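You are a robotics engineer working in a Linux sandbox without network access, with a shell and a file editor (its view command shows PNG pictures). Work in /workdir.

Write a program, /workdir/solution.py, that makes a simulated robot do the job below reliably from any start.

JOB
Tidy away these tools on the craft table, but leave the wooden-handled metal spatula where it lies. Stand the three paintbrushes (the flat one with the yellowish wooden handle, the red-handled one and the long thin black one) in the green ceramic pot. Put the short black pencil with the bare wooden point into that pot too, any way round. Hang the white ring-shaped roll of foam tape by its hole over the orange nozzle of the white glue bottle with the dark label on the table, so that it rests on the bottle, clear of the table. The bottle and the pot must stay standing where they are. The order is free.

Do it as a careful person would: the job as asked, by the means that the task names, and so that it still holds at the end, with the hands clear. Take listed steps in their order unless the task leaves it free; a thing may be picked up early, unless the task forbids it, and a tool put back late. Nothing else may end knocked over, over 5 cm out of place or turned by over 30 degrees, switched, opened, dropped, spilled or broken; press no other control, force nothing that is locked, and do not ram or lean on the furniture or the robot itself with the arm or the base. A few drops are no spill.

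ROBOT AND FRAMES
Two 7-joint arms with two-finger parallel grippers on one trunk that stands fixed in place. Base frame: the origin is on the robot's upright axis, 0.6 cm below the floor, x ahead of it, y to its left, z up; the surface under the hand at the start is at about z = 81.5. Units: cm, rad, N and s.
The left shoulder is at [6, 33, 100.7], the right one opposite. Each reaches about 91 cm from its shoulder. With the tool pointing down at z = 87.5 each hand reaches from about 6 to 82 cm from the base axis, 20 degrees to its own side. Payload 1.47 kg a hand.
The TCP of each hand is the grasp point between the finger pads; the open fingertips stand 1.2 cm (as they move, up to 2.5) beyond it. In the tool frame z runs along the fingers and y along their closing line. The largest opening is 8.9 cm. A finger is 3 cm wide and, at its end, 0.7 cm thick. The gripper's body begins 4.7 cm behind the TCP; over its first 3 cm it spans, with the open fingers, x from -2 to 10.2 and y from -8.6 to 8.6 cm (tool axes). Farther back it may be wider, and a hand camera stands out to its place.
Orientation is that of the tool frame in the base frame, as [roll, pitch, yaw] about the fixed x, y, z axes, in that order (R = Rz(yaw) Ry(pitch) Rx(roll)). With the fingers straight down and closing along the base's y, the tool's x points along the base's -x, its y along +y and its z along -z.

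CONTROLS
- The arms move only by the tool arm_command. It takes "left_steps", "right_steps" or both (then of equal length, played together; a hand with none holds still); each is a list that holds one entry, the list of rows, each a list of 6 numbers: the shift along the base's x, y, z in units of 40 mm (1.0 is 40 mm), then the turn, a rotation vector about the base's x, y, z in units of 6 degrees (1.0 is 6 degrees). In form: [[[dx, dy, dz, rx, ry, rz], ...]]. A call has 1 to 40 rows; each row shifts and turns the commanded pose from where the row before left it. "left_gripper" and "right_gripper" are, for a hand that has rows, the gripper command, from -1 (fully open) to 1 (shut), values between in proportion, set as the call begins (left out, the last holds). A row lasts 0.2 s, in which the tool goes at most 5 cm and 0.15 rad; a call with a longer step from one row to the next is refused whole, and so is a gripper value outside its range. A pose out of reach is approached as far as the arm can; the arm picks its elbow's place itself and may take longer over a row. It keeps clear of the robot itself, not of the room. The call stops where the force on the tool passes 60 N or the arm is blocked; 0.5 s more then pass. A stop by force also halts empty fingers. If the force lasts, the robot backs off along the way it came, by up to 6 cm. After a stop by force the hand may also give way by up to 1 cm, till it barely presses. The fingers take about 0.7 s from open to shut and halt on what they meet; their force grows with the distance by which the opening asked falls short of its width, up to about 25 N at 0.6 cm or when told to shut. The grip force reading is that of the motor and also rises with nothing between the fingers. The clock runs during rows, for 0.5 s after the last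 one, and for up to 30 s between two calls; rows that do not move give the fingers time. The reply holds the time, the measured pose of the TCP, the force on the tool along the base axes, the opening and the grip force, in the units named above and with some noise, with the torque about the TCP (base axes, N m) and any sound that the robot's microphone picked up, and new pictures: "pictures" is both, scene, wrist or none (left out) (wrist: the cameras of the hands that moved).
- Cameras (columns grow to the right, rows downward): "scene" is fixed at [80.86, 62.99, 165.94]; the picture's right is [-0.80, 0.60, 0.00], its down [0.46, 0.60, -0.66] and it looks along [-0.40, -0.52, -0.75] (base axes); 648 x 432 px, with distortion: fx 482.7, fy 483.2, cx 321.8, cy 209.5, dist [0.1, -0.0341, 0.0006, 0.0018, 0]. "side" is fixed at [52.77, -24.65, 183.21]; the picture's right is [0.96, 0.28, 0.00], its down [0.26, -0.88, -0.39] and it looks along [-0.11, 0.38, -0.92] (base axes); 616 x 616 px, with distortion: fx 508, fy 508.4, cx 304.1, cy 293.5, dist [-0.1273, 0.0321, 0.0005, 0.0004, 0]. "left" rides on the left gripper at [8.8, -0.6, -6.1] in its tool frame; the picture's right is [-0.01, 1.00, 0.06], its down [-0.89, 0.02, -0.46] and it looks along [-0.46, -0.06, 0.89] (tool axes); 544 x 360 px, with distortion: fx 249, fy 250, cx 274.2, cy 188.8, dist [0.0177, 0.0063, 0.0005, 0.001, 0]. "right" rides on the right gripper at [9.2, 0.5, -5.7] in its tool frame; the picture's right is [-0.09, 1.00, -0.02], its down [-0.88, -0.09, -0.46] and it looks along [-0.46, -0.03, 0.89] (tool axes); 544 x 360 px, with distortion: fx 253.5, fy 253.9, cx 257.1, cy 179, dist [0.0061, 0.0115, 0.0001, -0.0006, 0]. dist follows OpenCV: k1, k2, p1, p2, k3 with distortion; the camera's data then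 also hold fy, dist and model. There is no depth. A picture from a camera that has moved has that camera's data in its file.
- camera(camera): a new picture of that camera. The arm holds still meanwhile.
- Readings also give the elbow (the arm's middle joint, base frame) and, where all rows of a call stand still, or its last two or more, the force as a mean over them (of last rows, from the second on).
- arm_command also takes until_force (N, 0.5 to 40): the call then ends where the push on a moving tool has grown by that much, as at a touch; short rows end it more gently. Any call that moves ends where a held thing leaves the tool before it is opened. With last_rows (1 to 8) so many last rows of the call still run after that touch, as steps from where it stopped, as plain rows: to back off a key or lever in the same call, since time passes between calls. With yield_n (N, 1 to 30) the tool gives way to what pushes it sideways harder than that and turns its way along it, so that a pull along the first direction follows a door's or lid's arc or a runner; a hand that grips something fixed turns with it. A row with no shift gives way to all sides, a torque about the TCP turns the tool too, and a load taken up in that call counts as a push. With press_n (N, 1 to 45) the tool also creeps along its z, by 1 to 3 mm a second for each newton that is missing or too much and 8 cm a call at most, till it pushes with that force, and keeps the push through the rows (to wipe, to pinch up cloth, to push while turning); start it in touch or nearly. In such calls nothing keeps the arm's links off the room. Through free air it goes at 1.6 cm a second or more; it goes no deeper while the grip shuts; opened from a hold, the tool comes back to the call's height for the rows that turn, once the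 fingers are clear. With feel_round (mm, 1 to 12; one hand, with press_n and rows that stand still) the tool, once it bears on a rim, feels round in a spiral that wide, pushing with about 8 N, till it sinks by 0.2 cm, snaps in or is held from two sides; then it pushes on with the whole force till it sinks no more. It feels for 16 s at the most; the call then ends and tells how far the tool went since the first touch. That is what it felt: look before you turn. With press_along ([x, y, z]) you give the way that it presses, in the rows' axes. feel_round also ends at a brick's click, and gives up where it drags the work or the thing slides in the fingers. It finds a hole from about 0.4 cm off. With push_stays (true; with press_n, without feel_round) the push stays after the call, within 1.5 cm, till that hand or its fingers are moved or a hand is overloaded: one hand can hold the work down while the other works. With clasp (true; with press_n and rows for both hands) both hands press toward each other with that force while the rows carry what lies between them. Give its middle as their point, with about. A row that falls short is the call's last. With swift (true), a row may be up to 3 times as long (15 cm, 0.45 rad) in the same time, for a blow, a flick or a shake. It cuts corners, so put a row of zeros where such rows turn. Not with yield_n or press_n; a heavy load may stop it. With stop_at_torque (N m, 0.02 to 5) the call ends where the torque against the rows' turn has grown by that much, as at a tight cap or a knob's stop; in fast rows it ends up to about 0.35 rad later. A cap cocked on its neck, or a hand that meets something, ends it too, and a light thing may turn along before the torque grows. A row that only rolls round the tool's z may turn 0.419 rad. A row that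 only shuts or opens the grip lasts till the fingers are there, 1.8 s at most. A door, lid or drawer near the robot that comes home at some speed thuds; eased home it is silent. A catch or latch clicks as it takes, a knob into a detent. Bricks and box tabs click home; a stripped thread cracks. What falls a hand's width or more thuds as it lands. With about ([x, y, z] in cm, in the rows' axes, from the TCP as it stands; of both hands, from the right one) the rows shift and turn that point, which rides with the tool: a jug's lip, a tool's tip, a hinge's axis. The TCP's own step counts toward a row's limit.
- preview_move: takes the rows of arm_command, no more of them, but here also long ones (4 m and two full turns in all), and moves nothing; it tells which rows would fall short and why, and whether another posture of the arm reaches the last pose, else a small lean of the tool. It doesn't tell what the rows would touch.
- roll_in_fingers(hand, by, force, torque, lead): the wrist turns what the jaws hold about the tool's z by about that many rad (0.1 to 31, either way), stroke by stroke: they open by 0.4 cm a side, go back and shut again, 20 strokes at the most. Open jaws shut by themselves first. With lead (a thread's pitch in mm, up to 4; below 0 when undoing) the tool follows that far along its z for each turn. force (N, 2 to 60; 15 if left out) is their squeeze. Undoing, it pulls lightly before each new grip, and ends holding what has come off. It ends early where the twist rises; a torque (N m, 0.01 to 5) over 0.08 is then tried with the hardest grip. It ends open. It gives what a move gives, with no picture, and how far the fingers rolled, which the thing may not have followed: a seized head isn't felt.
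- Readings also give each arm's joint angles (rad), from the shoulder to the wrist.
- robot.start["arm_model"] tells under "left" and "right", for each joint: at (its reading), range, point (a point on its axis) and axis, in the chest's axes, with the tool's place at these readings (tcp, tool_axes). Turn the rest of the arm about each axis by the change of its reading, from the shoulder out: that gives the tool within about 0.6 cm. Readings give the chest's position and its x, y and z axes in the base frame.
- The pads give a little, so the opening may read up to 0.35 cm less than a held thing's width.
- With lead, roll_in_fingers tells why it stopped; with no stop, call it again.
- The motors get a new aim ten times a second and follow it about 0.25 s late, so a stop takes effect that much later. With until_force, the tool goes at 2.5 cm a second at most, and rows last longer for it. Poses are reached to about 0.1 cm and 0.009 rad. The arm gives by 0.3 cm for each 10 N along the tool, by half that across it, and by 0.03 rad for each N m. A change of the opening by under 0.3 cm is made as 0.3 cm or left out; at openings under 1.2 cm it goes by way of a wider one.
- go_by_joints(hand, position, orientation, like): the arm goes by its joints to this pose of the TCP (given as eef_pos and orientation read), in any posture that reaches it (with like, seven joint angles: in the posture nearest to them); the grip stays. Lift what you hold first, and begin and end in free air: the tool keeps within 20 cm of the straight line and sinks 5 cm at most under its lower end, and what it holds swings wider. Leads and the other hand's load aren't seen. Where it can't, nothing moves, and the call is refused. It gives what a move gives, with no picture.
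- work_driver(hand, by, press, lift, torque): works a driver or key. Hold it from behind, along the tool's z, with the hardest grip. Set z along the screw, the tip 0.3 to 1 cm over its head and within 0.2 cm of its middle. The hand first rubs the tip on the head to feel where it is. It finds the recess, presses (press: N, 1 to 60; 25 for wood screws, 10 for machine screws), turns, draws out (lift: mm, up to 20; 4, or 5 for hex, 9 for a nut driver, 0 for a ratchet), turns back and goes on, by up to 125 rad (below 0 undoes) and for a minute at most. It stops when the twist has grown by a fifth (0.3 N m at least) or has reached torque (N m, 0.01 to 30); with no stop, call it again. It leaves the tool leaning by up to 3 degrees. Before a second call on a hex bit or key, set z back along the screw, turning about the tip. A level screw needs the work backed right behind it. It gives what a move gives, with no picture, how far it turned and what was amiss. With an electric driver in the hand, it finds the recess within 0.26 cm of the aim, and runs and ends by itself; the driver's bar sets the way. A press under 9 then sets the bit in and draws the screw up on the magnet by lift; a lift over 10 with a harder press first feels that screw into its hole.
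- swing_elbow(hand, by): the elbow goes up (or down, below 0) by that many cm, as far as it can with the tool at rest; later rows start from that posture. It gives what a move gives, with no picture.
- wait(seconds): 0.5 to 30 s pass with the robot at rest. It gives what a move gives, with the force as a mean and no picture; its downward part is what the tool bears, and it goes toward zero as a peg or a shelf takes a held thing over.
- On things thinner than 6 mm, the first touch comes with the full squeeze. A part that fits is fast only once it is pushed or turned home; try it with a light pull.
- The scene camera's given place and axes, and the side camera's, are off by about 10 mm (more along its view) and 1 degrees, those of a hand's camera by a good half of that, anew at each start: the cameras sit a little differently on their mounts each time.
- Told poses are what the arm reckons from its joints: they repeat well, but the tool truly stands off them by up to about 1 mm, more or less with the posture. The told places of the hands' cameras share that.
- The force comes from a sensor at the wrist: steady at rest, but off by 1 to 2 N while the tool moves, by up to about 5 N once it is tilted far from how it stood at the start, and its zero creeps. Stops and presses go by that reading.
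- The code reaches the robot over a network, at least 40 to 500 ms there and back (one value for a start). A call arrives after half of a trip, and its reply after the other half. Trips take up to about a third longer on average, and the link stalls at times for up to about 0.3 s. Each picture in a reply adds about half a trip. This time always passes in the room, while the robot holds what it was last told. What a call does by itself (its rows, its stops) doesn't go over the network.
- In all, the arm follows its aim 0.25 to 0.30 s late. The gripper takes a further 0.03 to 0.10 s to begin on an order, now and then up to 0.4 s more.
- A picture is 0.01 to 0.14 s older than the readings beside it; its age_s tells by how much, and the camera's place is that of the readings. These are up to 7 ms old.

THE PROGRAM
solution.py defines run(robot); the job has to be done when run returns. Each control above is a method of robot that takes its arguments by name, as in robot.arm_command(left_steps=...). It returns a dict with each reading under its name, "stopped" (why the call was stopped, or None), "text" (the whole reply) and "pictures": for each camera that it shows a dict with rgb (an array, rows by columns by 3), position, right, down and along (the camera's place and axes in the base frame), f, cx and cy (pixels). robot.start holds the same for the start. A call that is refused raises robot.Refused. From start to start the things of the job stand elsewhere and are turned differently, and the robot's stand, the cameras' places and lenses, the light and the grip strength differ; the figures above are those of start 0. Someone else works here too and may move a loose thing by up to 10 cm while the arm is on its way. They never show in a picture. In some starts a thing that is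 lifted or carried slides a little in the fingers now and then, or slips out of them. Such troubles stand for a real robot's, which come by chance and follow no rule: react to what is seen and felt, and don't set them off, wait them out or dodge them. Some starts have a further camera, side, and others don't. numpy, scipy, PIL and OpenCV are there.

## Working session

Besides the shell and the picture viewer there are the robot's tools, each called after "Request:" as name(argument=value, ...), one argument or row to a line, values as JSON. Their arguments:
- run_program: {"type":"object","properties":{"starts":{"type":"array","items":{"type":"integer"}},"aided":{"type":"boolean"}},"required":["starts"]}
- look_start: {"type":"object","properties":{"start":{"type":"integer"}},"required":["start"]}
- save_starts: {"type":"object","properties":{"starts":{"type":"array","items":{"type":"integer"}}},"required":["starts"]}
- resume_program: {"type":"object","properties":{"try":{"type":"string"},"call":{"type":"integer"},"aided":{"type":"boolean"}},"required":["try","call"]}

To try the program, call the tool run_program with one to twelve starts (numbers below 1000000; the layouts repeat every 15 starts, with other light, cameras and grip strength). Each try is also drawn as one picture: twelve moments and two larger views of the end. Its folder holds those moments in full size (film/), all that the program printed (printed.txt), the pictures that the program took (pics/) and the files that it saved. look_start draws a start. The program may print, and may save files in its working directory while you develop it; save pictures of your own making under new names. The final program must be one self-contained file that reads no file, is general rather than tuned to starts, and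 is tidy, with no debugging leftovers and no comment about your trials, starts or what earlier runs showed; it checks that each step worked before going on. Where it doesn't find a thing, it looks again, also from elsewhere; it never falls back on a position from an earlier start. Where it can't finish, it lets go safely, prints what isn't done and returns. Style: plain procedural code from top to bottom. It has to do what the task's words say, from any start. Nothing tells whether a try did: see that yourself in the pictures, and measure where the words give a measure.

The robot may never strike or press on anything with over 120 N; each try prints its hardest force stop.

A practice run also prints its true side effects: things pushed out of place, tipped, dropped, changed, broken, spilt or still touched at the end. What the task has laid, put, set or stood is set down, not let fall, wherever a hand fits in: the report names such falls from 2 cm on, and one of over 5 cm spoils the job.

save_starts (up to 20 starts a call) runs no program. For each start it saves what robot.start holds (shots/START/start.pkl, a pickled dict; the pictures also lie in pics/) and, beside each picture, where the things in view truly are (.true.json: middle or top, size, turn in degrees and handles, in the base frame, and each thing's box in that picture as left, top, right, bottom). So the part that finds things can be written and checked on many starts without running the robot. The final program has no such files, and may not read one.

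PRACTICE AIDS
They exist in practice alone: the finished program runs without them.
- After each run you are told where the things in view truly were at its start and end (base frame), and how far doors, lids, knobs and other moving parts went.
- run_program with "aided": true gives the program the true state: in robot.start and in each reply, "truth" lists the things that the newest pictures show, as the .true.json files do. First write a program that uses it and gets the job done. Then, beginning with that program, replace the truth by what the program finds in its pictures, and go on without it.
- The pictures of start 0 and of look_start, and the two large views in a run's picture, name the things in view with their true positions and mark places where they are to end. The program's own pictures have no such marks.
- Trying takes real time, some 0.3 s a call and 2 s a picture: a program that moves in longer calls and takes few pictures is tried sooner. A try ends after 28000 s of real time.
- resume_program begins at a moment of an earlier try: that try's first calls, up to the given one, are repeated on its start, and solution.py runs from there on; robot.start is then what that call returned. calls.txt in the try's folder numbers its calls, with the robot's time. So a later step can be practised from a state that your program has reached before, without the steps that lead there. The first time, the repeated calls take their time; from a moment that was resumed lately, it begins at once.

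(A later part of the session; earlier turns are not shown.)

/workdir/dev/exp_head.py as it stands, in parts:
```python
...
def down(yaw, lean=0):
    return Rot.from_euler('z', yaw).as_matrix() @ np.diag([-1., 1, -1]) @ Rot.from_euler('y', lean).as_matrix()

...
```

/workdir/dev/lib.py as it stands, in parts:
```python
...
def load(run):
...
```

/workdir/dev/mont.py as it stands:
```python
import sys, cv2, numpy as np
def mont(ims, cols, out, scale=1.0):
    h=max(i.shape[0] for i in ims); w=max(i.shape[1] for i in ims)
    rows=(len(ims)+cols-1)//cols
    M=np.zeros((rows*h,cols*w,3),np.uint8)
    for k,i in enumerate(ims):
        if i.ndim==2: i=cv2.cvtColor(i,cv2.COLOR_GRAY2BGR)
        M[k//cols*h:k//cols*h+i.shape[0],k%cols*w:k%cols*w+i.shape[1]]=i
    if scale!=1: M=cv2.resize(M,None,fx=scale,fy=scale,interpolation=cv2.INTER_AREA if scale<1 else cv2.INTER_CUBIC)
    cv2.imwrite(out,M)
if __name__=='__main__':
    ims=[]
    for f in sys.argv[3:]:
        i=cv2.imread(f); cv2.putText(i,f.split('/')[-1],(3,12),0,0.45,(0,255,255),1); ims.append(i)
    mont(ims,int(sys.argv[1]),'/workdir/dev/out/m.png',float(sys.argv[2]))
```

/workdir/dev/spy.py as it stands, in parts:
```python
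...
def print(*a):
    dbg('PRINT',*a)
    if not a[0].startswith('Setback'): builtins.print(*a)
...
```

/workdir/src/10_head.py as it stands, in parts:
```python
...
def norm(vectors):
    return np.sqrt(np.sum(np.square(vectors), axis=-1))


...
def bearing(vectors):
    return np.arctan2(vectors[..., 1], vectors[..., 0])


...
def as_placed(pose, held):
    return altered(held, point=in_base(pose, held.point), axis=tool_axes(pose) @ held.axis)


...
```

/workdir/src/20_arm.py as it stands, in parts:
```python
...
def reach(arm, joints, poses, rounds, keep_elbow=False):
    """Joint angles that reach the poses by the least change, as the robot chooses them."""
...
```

Request:
run_program(
  starts=[120,121,122,123,124],
)

```text
start 120: the program ran to its end; ended at 327 s after 172 calls; force stops 0; side effects: none; picture: runs/015_start120/film.png
truly, at the start (base frame, cm): paste spatula middle [74.7, 19.0, 82.3], turned -140.0 degrees; flat paintbrush middle [38.5, -9.3, 81.9], turned 84.0 degrees; brush pot middle [57.5, -11.4, 86.4], turned 96.0 degrees; soft dusting brush middle [67.4, -13.7, 82.0], turned 102.0 degrees; fine paintbrush middle [71.4, 24.5, 81.8], turned 30.0 degrees; black pencil middle [54.6, 9.4, 81.8], turned -113.0 degrees; foam tape roll middle [47.6, 17.5, 81.9], turned 48.0 degrees; glue bottle middle [49.9, 43.0, 90.0], turned -149.0 degrees
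truly, at the end (base frame, cm): paste spatula middle [74.7, 19.0, 82.3], turned -140.0 degrees; flat paintbrush middle [59.7, -10.3, 90.8], turned -2.0 degrees; brush pot middle [57.5, -11.4, 86.4], turned 96.0 degrees; soft dusting brush middle [67.4, -13.7, 82.0], turned 102.0 degrees; fine paintbrush middle [57.2, -13.4, 90.0], turned -96.0 degrees; black pencil middle [57.3, -11.6, 85.6], turned 177.0 degrees; foam tape roll middle [50.0, 43.1, 92.4], turned 112.0 degrees; glue bottle middle [50.0, 43.0, 90.0], turned -149.0 degrees; paper hat cutout middle [53.4, 64.0, 81.6], turned 142.0 degrees; fox card middle [57.3, 60.2, 81.5], turned -34.0 degrees
Not put away: the red brush.

start 121: the program ran to its end; ended at 532 s after 281 calls; force stops 0; side effects: none; picture: runs/015_start121/film.png
truly, at the start (base frame, cm): paste spatula middle [79.8, -0.8, 84.9], turned -153.0 degrees; flat paintbrush middle [38.5, -24.8, 84.6], turned 79.0 degrees; brush pot middle [38.9, 4.4, 89.2], turned 42.0 degrees; soft dusting brush middle [64.4, -32.8, 84.7], turned 87.0 degrees; fine paintbrush middle [77.9, 5.5, 84.5], turned 16.0 degrees; black pencil middle [61.9, -7.9, 84.5], turned 96.0 degrees; foam tape roll middle [53.0, -2.6, 84.6], turned 151.0 degrees; glue bottle middle [62.1, 10.0, 93.4], turned -74.0 degrees
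truly, at the end (base frame, cm): paste spatula middle [79.8, -0.8, 84.9], turned -153.0 degrees; flat paintbrush middle [39.0, 6.7, 93.6], turned 89.0 degrees; brush pot middle [38.8, 4.4, 89.2], turned 42.0 degrees; soft dusting brush middle [40.2, 2.8, 93.0], turned -10.0 degrees; fine paintbrush middle [41.2, 4.4, 93.1], turned -29.0 degrees; black pencil middle [38.9, 5.0, 88.5], turned 163.0 degrees; foam tape roll middle [61.3, 9.7, 95.8], turned 159.0 degrees; glue bottle middle [62.1, 9.9, 93.4], turned -74.0 degrees
All is put away.

start 122: the program ran to its end; ended at 3277 s after 1410 calls; force stops 0; side effects: none; picture: runs/015_start122/film.png
truly, at the start (base frame, cm): paste spatula middle [76.6, 2.5, 72.4], turned -152.0 degrees; flat paintbrush middle [37.6, -29.7, 72.1], turned 83.0 degrees; brush pot middle [55.5, -29.1, 76.1], turned -24.0 degrees; soft dusting brush middle [62.4, -21.5, 72.2], turned 84.0 degrees; fine paintbrush middle [74.7, 8.0, 72.0], turned 18.0 degrees; black pencil middle [42.9, -13.5, 72.0], turned 96.0 degrees; foam tape roll middle [58.6, 7.2, 72.1], turned -153.0 degrees; glue bottle middle [63.5, 18.6, 79.2], turned -162.0 degrees; sponge middle [69.1, -35.1, 73.2]
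truly, at the end (base frame, cm): paste spatula middle [76.6, 2.5, 72.4], turned -152.0 degrees; flat paintbrush middle [56.7, -26.6, 79.9], turned 64.0 degrees; brush pot middle [56.2, -28.6, 76.1], turned -27.0 degrees; soft dusting brush middle [55.5, -26.7, 79.4], turned 66.0 degrees; fine paintbrush middle [58.2, -28.3, 79.4], turned -15.0 degrees; black pencil middle [56.4, -28.3, 75.5], turned 130.0 degrees; foam tape roll middle [63.7, 18.7, 81.4], turned -140.0 degrees; glue bottle middle [63.7, 18.7, 79.2], turned -162.0 degrees
All is put away.

start 123: the program ran to its end; ended at 495 s after 235 calls; force stops 0; side effects: none; picture: runs/015_start123/film.png
truly, at the start (base frame, cm): paste spatula middle [76.5, -2.3, 85.9], turned -153.0 degrees; flat paintbrush middle [42.4, -34.7, 85.6], turned 77.0 degrees; brush pot middle [47.1, -7.2, 90.3], turned 143.0 degrees; soft dusting brush middle [60.1, -31.0, 85.7], turned -80.0 degrees; fine paintbrush middle [74.5, 4.0, 85.5], turned 16.0 degrees; black pencil middle [33.6, 1.2, 85.5], turned 4.0 degrees; foam tape roll middle [36.4, 11.4, 85.6], turned 0.0 degrees; glue bottle middle [49.2, 11.7, 94.1], turned -35.0 degrees
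truly, at the end (base frame, cm): paste spatula middle [76.5, -2.3, 85.9], turned -153.0 degrees; flat paintbrush middle [45.8, -4.8, 95.0], turned 83.0 degrees; brush pot middle [47.0, -7.1, 90.3], turned 143.0 degrees; soft dusting brush middle [48.9, -6.6, 93.9], turned -14.0 degrees; fine paintbrush middle [49.1, -7.6, 94.0], turned -7.0 degrees; black pencil middle [47.0, -6.9, 89.5], turned 166.0 degrees; foam tape roll middle [49.2, 11.7, 96.6], turned -16.0 degrees; glue bottle middle [49.2, 11.7, 94.1], turned -35.0 degrees
All is put away.

start 124: the program ran to its end; ended at 398 s after 215 calls; force stops 0; side effects: none; picture: runs/015_start124/film.png
truly, at the start (base frame, cm): paste spatula middle [72.7, -0.8, 75.7], turned -152.0 degrees; flat paintbrush middle [59.2, -30.4, 75.4], turned -82.0 degrees; brush pot middle [55.5, -4.8, 79.6], turned -22.0 degrees; soft dusting brush middle [37.4, -19.1, 75.5], turned -22.0 degrees; fine paintbrush middle [70.7, 4.9, 75.3], turned 18.0 degrees; black pencil middle [36.7, 8.8, 75.3], turned -172.0 degrees; foam tape roll middle [37.5, -2.8, 75.4], turned -179.0 degrees; glue bottle middle [46.3, 13.0, 83.0], turned 4.0 degrees
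truly, at the end (base frame, cm): paste spatula middle [72.7, -0.8, 75.7], turned -152.0 degrees; flat paintbrush middle [56.1, -6.8, 83.5], turned -73.0 degrees; brush pot middle [55.5, -4.8, 79.6], turned -22.0 degrees; soft dusting brush middle [56.4, -3.0, 83.1], turned 17.0 degrees; fine paintbrush middle [57.5, -4.6, 83.1], turned 35.0 degrees; black pencil middle [55.5, -5.2, 78.9], turned -168.0 degrees; foam tape roll middle [46.5, 13.1, 85.3], turned -149.0 degrees; glue bottle middle [46.5, 13.0, 83.0], turned 5.0 degrees
All is put away.
```

```bash
cd /workdir && for s in 120 121 122 123 124; do echo == $s; grep PRINT runs/015_start$s/dbg.txt | cut -c1-220 | sort | uniq -c; done; tail -12 runs/015_start120/dbg.txt | cut -c1-200
```

```text
== 120
      1 PRINT Not put away: the red brush.
      3 PRINT Setback with the red brush: no hand has room to take it.
== 121
      1 PRINT All is put away.
      1 PRINT Setback with the foam tape: it slipped out of the fingers.
      1 PRINT Setback with the thin black brush: it has moved.
== 122
      1 PRINT All is put away.
      2 PRINT Setback with the flat brush: the right hand stopped on its way (out of reach).
      3 PRINT Setback with the red brush: it is no longer where it was.
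== 123
      1 PRINT All is put away.
== 124
      1 PRINT All is put away.
PRINT Setback with the red brush: no hand has room to take it.
PLAN red None cpu 0.89 T 257.5
PRINT Setback with the red brush: no hand has room to take it.
 pot (array([ 57.51, -11.36,  91.26]), 3.82, 0.6)
 bottle [50.08 43.03 98.34]
 found again1 red ('red', array([ 69.3 , -22.38,  82.07]), 103, 0.88, 0.0) [0.88] 
 found again1 flat None [0.15] 
 found again1 fine None [0.19] 
 found again1 pencil None [0.26] 
 found again1 ring None [0.22] 
SURVEYED [] T 313.6
PRINT Not put away: the red brush.
```

```bash
cd /workdir && grep -n -E "PLAN|PRINT|hover .* hover|SURVEYED" runs/015_start122/dbg.txt | cut -c1-170 | sed -n '1,36p'; grep -n -B8 -A4 "out of reach" runs/015_start122/dbg.txt | cut -c1-170 | head -40
```

```text
10:SURVEYED [] T 75.4
11:PLAN ring ('left', 'bottle', array([58.55,  7.19, 73.84,  0.  ,  0.  ,  0.39]), 0.0, 0.6, 7.9) cpu 1.14 T 75.4
13:  hover ring hover ring ('ring', array([58.37,  7.1 , 71.71]), 0, 1.24, 3.48) [0.99] 0.22
26:PLAN pencil ('left', 'pot', array([ 43.26, -17.05,  74.14,   0.  ,   0.  ,  -1.47]), 0.0, 3.5, 1.8) cpu 3.34 T 149.5
28:  hover pencil hover pencil ('pencil', array([42.35, -9.2 , 72.06]), -84, 1.06, 0.0) [0.81] 0.09
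38:PLAN fine ('left', 'pot', array([75.84,  8.32, 74.41,  0.  , -0.25,  0.31]), 1.1, 3.1, 1.7) cpu 0.79 T 197.0
40:  hover fine hover fine ('fine', array([66.69,  5.35, 72.01]), 18, 1.13, 0.0) [0.88] 0.16
50:PLAN flat ('right', 'pot', array([ 37.75, -28.03,  74.51,   0.  ,  -0.5 ,  -1.69]), 1.7, 7.3, 2.0) cpu 1.57 T 242.7
52:  hover flat hover flat ('flat', array([ 36.6 , -38.47,  72.16]), 83, 1.23, 0.0) [0.98] 0.18
57:PRINT Setback with the flat brush: the right hand stopped on its way (out of reach).
68:SURVEYED [] T 361.8
69:PLAN flat ('right', 'pot', array([ 37.76, -28.4 ,  74.41,   0.  ,   0.25,   1.46]), 2.9, 10.1, 2.0) cpu 2.7 T 361.8
71:  hover flat hover flat ('flat', array([ 36.6 , -38.67,  72.16]), 83, 1.19, 0.0) [0.94] 0.28
76:PRINT Setback with the flat brush: the right hand stopped on its way (out of reach).
87:SURVEYED [] T 495.2
88:PLAN flat ('left', 'table', array([ 38.23, -26.42,  74.14,   0.  ,   0.  ,   1.45]), 0.3, 1.3, 2.0) cpu 2.76 T 495.2
90:  hover flat hover flat ('flat', array([ 36.84, -38.47,  72.16]), 83, 1.01, 0.0) [0.76] 0.12
98:PLAN flat ('right', 'pot', array([ 55.33, -10.78,  74.41,   0.  ,  -0.25,   0.79]), 0.5, 11.3, 2.0) cpu 3.77 T 554.3
100:  hover flat hover flat ('flat', array([ 47.71, -18.45,  72.16]), 45, 1.22, 0.0) [0.97] 0.17
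110:PLAN red ('right', 'table', array([ 62.72, -19.05,  74.41,   0.  ,   0.25,   1.47]), 2.6, 6.0, 2.2) cpu 0.61 T 606.6
112:  hover red hover red ('red', array([ 61.7 , -29.45,  72.26]), 84, 1.01, 0.0) [0.76] 0.04
120:PLAN red ('left', 'table', array([56.02, -8.72, 74.14,  0.  ,  0.  ,  1.57]), 0.2, 1.2, 2.2) cpu 2.92 T 642.6
122:  hover red hover red ('red', array([ 55.93, -15.93,  72.26]), 89, 1.16, 0.0) [0.91] 0.13
130:PLAN red ('left', 'table', array([ 42.07, -20.79,  74.14,   0.  ,   0.  ,   1.57]), 0.2, 1.2, 2.2) cpu 3.84 T 686.4
132:  hover red hover red ('red', array([ 42.09, -27.75,  72.26]), 90, 1.18, 0.0) [0.93] 0.16
140:PLAN red ('left', 'table', array([ 42.05, -23.99,  74.14,   0.  ,   0.  ,   1.57]), 0.6, 1.6, 2.2) cpu 3.43 T 724.8
142:  hover red hover red ('red', array([ 42.07, -27.95,  72.26]), 90, 1.17, 0.0) [0.92] 0.04
150:PLAN red ('left', 'table', array([ 42.01, -25.96,  74.14,   0.  ,   0.  ,   1.57]), 0.9, 1.9, 2.2) cpu 3.33 T 760.5
152:  hover red hover red ('red', array([ 42.03, -27.86,  72.26]), 90, 1.16, 0.0) [0.91] 0.05
160:PLAN red ('left', 'table', array([ 42.04, -17.11,  74.14,   0.  ,   0.  ,   1.57]), 1.3, 2.3, 2.2) cpu 3.61 T 800.5
162:  hover red hover red ('red', array([ 42.13, -27.88,  72.26]), 91, 1.17, 0.0) [0.92] 0.09
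170:PLAN red ('left', 'table', array([ 41.95, -21.15,  74.41,   0.  ,   0.25,   1.57]), 1.7, 2.7, 2.2) cpu 3.43 T 838.0
172:  hover red hover red ('red', array([ 42.  , -27.94,  72.26]), 90, 1.16, 0.0) [0.91] 0.06
180:PLAN red ('left', 'table', array([ 41.97, -24.35,  74.41,   0.  ,   0.25,   1.57]), 2.1, 3.1, 2.2) cpu 2.27 T 873.7
182:  hover red hover red ('red', array([ 42.01, -28.44,  72.26]), 90, 1.1, 0.0) [0.85] 0.46
190:PLAN red ('left', 'table', array([ 41.99, -26.35,  74.41,   0.  ,   0.25,   1.57]), 2.4, 3.4, 2.2) cpu 3.2 T 907.7
49-  INPLACE fine True pot [ 55.52 -29.03  80.56]
50-PLAN flat ('right', 'pot', array([ 37.75, -28.03,  74.51,   0.  ,  -0.5 ,  -1.69]), 1.7, 7.3, 2.0) cpu 1.57 T 242.7
51-  grip flat hover 2.0 1.96 0.1
52-  hover flat hover flat ('flat', array([ 36.6 , -38.47,  72.16]), 83, 1.23, 0.0) [0.98] 0.18
53-  feel flat down True [ 0.03 -0.07  0.58] [ 0.3 -0.1  0.5]
54-  change flat down 0.0
55-  grip flat down 0.0 0.84 27.8
56-  hold flat down 0.84 27.8
57:PRINT Setback with the flat brush: the right hand stopped on its way (out of reach).
58-  BACK right [ 50.7  -29.78  93.25   0.     0.42   2.48] 0.84 3 T 275.1
59-  feel back False [-0.07 -0.06  0.08] [ 0.2 -0.1 -0.1]
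60-  grip back 1.92 1.96 0.1
61- pot (array([ 55.45, -29.11,  80.6 ]), 3.41, 0.79)
--
68-SURVEYED [] T 361.8
69-PLAN flat ('right', 'pot', array([ 37.76, -28.4 ,  74.41,   0.  ,   0.25,   1.46]), 2.9, 10.1, 2.0) cpu 2.7 T 361.8
70-  grip flat hover 2.0 1.96 0.0
71-  hover flat hover flat ('flat', array([ 36.6 , -38.67,  72.16]), 83, 1.19, 0.0) [0.94] 0.28
72-  feel flat down True [0.07 0.02 0.56] [0.1 0.  0.2]
73-  change flat down 0.0
74-  grip flat down 0.0 0.84 27.6
75-  hold flat down 0.84 27.6
76:PRINT Setback with the flat brush: the right hand stopped on its way (out of reach).
77-  BACK right [ 51.9  -29.87  91.77  -0.    -0.78  -2.27] 0.84 2 T 408.9
78-  feel back False [ 0.17 -0.1  -0.02] [ 0.4 -0.3  0.4]
79-  grip back 1.92 1.92 0.1
80- pot (array([ 56.26, -28.63,  80.56]), 3.39, 0.74)
```

View /workdir/runs/015_start120/film.png

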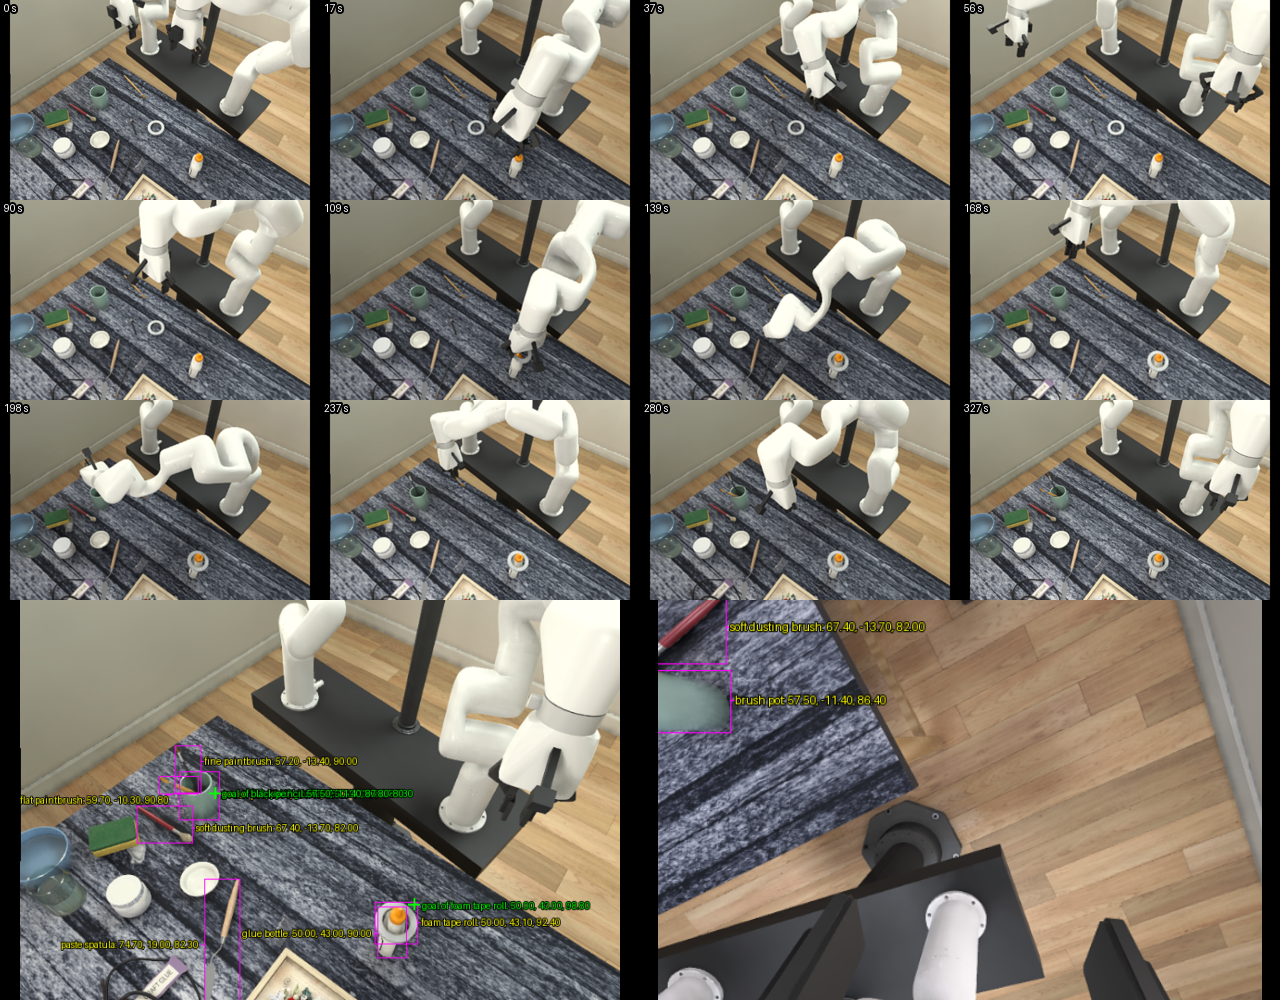

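```bash
cd /workdir/dev && cat >> lib.py <<'E'
def plans(run):
    L=pickle.load(open(f'/workdir/runs/{run}/log.pkl','rb'))
    return [pickle.loads(e['state']) for e in L if 'state' in e]
E
cat > p1.py <<'E'
from lib import *
for r in ['015_start120','015_start121','015_start122','015_start123','015_start124']:
    print(r); Ps=plans(r)
    for i,(job,t,p) in enumerate(Ps):
        if p and p.target=='pot':
            a=as_placed(p.down,p.held).axis
            print(' ',i,t.kind,p.hand,'lean',round(np.degrees(bearing(a))),'pitch',p.down[4].round(2),round(p.total,1),{k:(round(np.degrees(bearing(b.axis))),round(float(np.arccos(b.axis[2])),2)) for k,b in job.placed.items() if k not in('ring','pencil')})
Ps=plans('015_start122')
for i in (3,4):
    job,t,p=Ps[i]; print(np.array(p.way)); q=p.hover_joints[None]
    for a,b in zip(p.way,p.way[1:]):
        for k,s in enumerate(np.linspace(0,1,21)[1:]):
            q=reach(job.arms[p.hand],q,(a+(b-a)*s)[None],3)
            if k%5==4 and norm(b-a)>0.1: print('   ',a+(b-a)*s,q[0])
E
python p1.py; grep -n -E "^ *(15[0-9]|16[0-9])\b" ../runs/015_start122/calls.txt | cut -c1-260 | head -20
```

```text
015_start120
  1 pencil left lean 0 pitch 0.62 3.2 {}
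  2 fine left lean -100 pitch -1.24 2.5 {}
  3 flat left lean 0 pitch -1.49 5.9 {'fine': (-100, 0.49)}
015_start121
  2 pencil right lean 0 pitch 0.62 3.0 {}
  4 fine right lean 0 pitch -1.24 1.3 {}
  5 fine right lean 0 pitch -0.99 2.8 {}
  6 fine right lean 0 pitch -1.24 4.0 {}
  7 flat left lean 80 pitch -1.24 3.0 {'fine': (-19, 0.56)}
  8 red right lean 0 pitch -0.99 8.6 {'fine': (-19, 0.56), 'flat': (77, 0.51)}
015_start122
  1 pencil left lean -40 pitch -1.12 3.5 {}
  2 fine left lean -20 pitch -1.49 3.1 {}
  3 flat right lean -80 pitch 0.74 7.3 {'fine': (-5, 0.33)}
  4 flat right lean -100 pitch -0.99 10.1 {'fine': (-5, 0.33)}
  6 flat right lean 60 pitch -1.49 11.3 {'fine': (-5, 0.33)}
  68 red right lean 60 pitch -1.24 13.3 {'fine': (-5, 0.33), 'flat': (63, 0.5)}
015_start123
  1 pencil left lean 0 pitch -0.87 4.0 {}
  2 fine right lean -20 pitch -1.74 2.5 {}
  3 red right lean -20 pitch -0.99 5.1 {'fine': (-5, 0.57)}
  4 flat right lean 80 pitch -1.24 5.8 {'fine': (-5, 0.57), 'red': (-12, 0.52)}
015_start124
  2 pencil left lean 0 pitch -1.12 3.2 {}
  3 fine left lean 20 pitch -1.49 2.4 {}
  4 flat right lean -60 pitch -0.99 6.5 {'fine': (26, 0.55)}
  5 red left lean 20 pitch -0.99 9.4 {'fine': (26, 0.55), 'flat': (-62, 0.51)}
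[[ 37.75 -28.03  83.51   0.    -0.5   -1.69]
 [ 37.75 -28.03  90.51   0.    -0.5   -1.69]
 [ 55.16 -30.24  94.51   0.     0.74   1.75]
 [ 55.16 -30.24  93.61   0.     0.74   1.75]]
    [ 37.75 -28.03  85.26   0.    -0.5   -1.69] [ 0.39 -0.12  0.03  2.54 -0.49  1.04  2.43]
    [ 37.75 -28.03  87.01   0.    -0.5   -1.69] [ 0.39 -0.16  0.03  2.52 -0.48  1.1   2.4 ]
    [ 37.75 -28.03  88.76   0.    -0.5   -1.69] [ 0.39 -0.19  0.04  2.5  -0.46  1.15  2.37]
    [ 37.75 -28.03  90.51   0.    -0.5   -1.69] [ 0.4  -0.22  0.04  2.48 -0.45  1.2   2.35]
    [ 42.1  -28.58  91.51   0.    -0.19  -0.83] [ 0.49 -0.38 -0.28  2.58 -0.35  0.86  1.28]
    [ 46.46 -29.14  92.51   0.     0.12   0.03] [ 0.69 -0.08 -0.58  2.22 -0.04  1.11  0.1 ]
    [ 50.81 -29.69  93.51   0.     0.43   0.89] [ 0.71  0.26 -0.55  1.85 -0.15  1.4  -0.68]
    [ 55.16 -30.24  94.51   0.     0.74   1.75] [ 0.81  0.21 -0.49  2.   -0.69  1.19 -1.08]
    [ 55.16 -30.24  94.29   0.     0.74   1.75] [ 0.81  0.21 -0.49  2.   -0.69  1.19 -1.07]
    [ 55.16 -30.24  94.06   0.     0.74   1.75] [ 0.81  0.21 -0.49  2.01 -0.69  1.18 -1.07]
    [ 55.16 -30.24  93.84   0.     0.74   1.75] [ 0.81  0.22 -0.49  2.01 -0.69  1.18 -1.07]
    [ 55.16 -30.24  93.61   0.     0.74   1.75] [ 0.81  0.22 -0.49  2.01 -0.69  1.17 -1.06]
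[[ 37.76 -28.4   83.41   0.     0.25   1.46]
 [ 37.76 -28.4   83.41   0.     0.25   1.46]
 [ 54.7  -30.13  93.35   0.    -0.99  -1.75]
 [ 54.7  -30.13  93.35   0.    -0.99  -1.75]]
    [ 41.99 -28.83  85.9    0.    -0.06   0.66] [ 0.16 -0.22 -0.06  2.63  0.03  0.68 -0.58]
    [ 46.23 -29.26  88.38   0.    -0.37  -0.14] [-0.08 -0.29  0.2   2.73 -0.12  0.34  0.37]
    [ 50.46 -29.7   90.87   0.    -0.68  -0.94] [-0.76 -0.19  1.04  2.46 -0.79  0.7   1.84]
    [ 54.7  -30.13  93.35   0.    -0.99  -1.75] [-0.24  0.68  0.9   1.63 -1.11  1.97  2.57]
150:150 326.7 s camera
151:151 328.5 s arm_command
152:152 333.0 s go_by_joints
153:153 334.5 s go_by_joints
154:154 335.0 s camera
155:155 338.0 s arm_command
156:156 338.5 s camera
157:157 341.5 s arm_command
158:158 341.9 s camera
159:159 344.6 s arm_command
160:160 345.0 s camera
161:161 348.5 s arm_command
162:162 348.9 s camera
163:163 352.0 s arm_command
164:164 352.4 s camera
165:165 355.0 s arm_command
166:166 355.3 s camera
167:167 357.5 s arm_command
168:168 357.9 s camera
169:169 361.8 s arm_command
```

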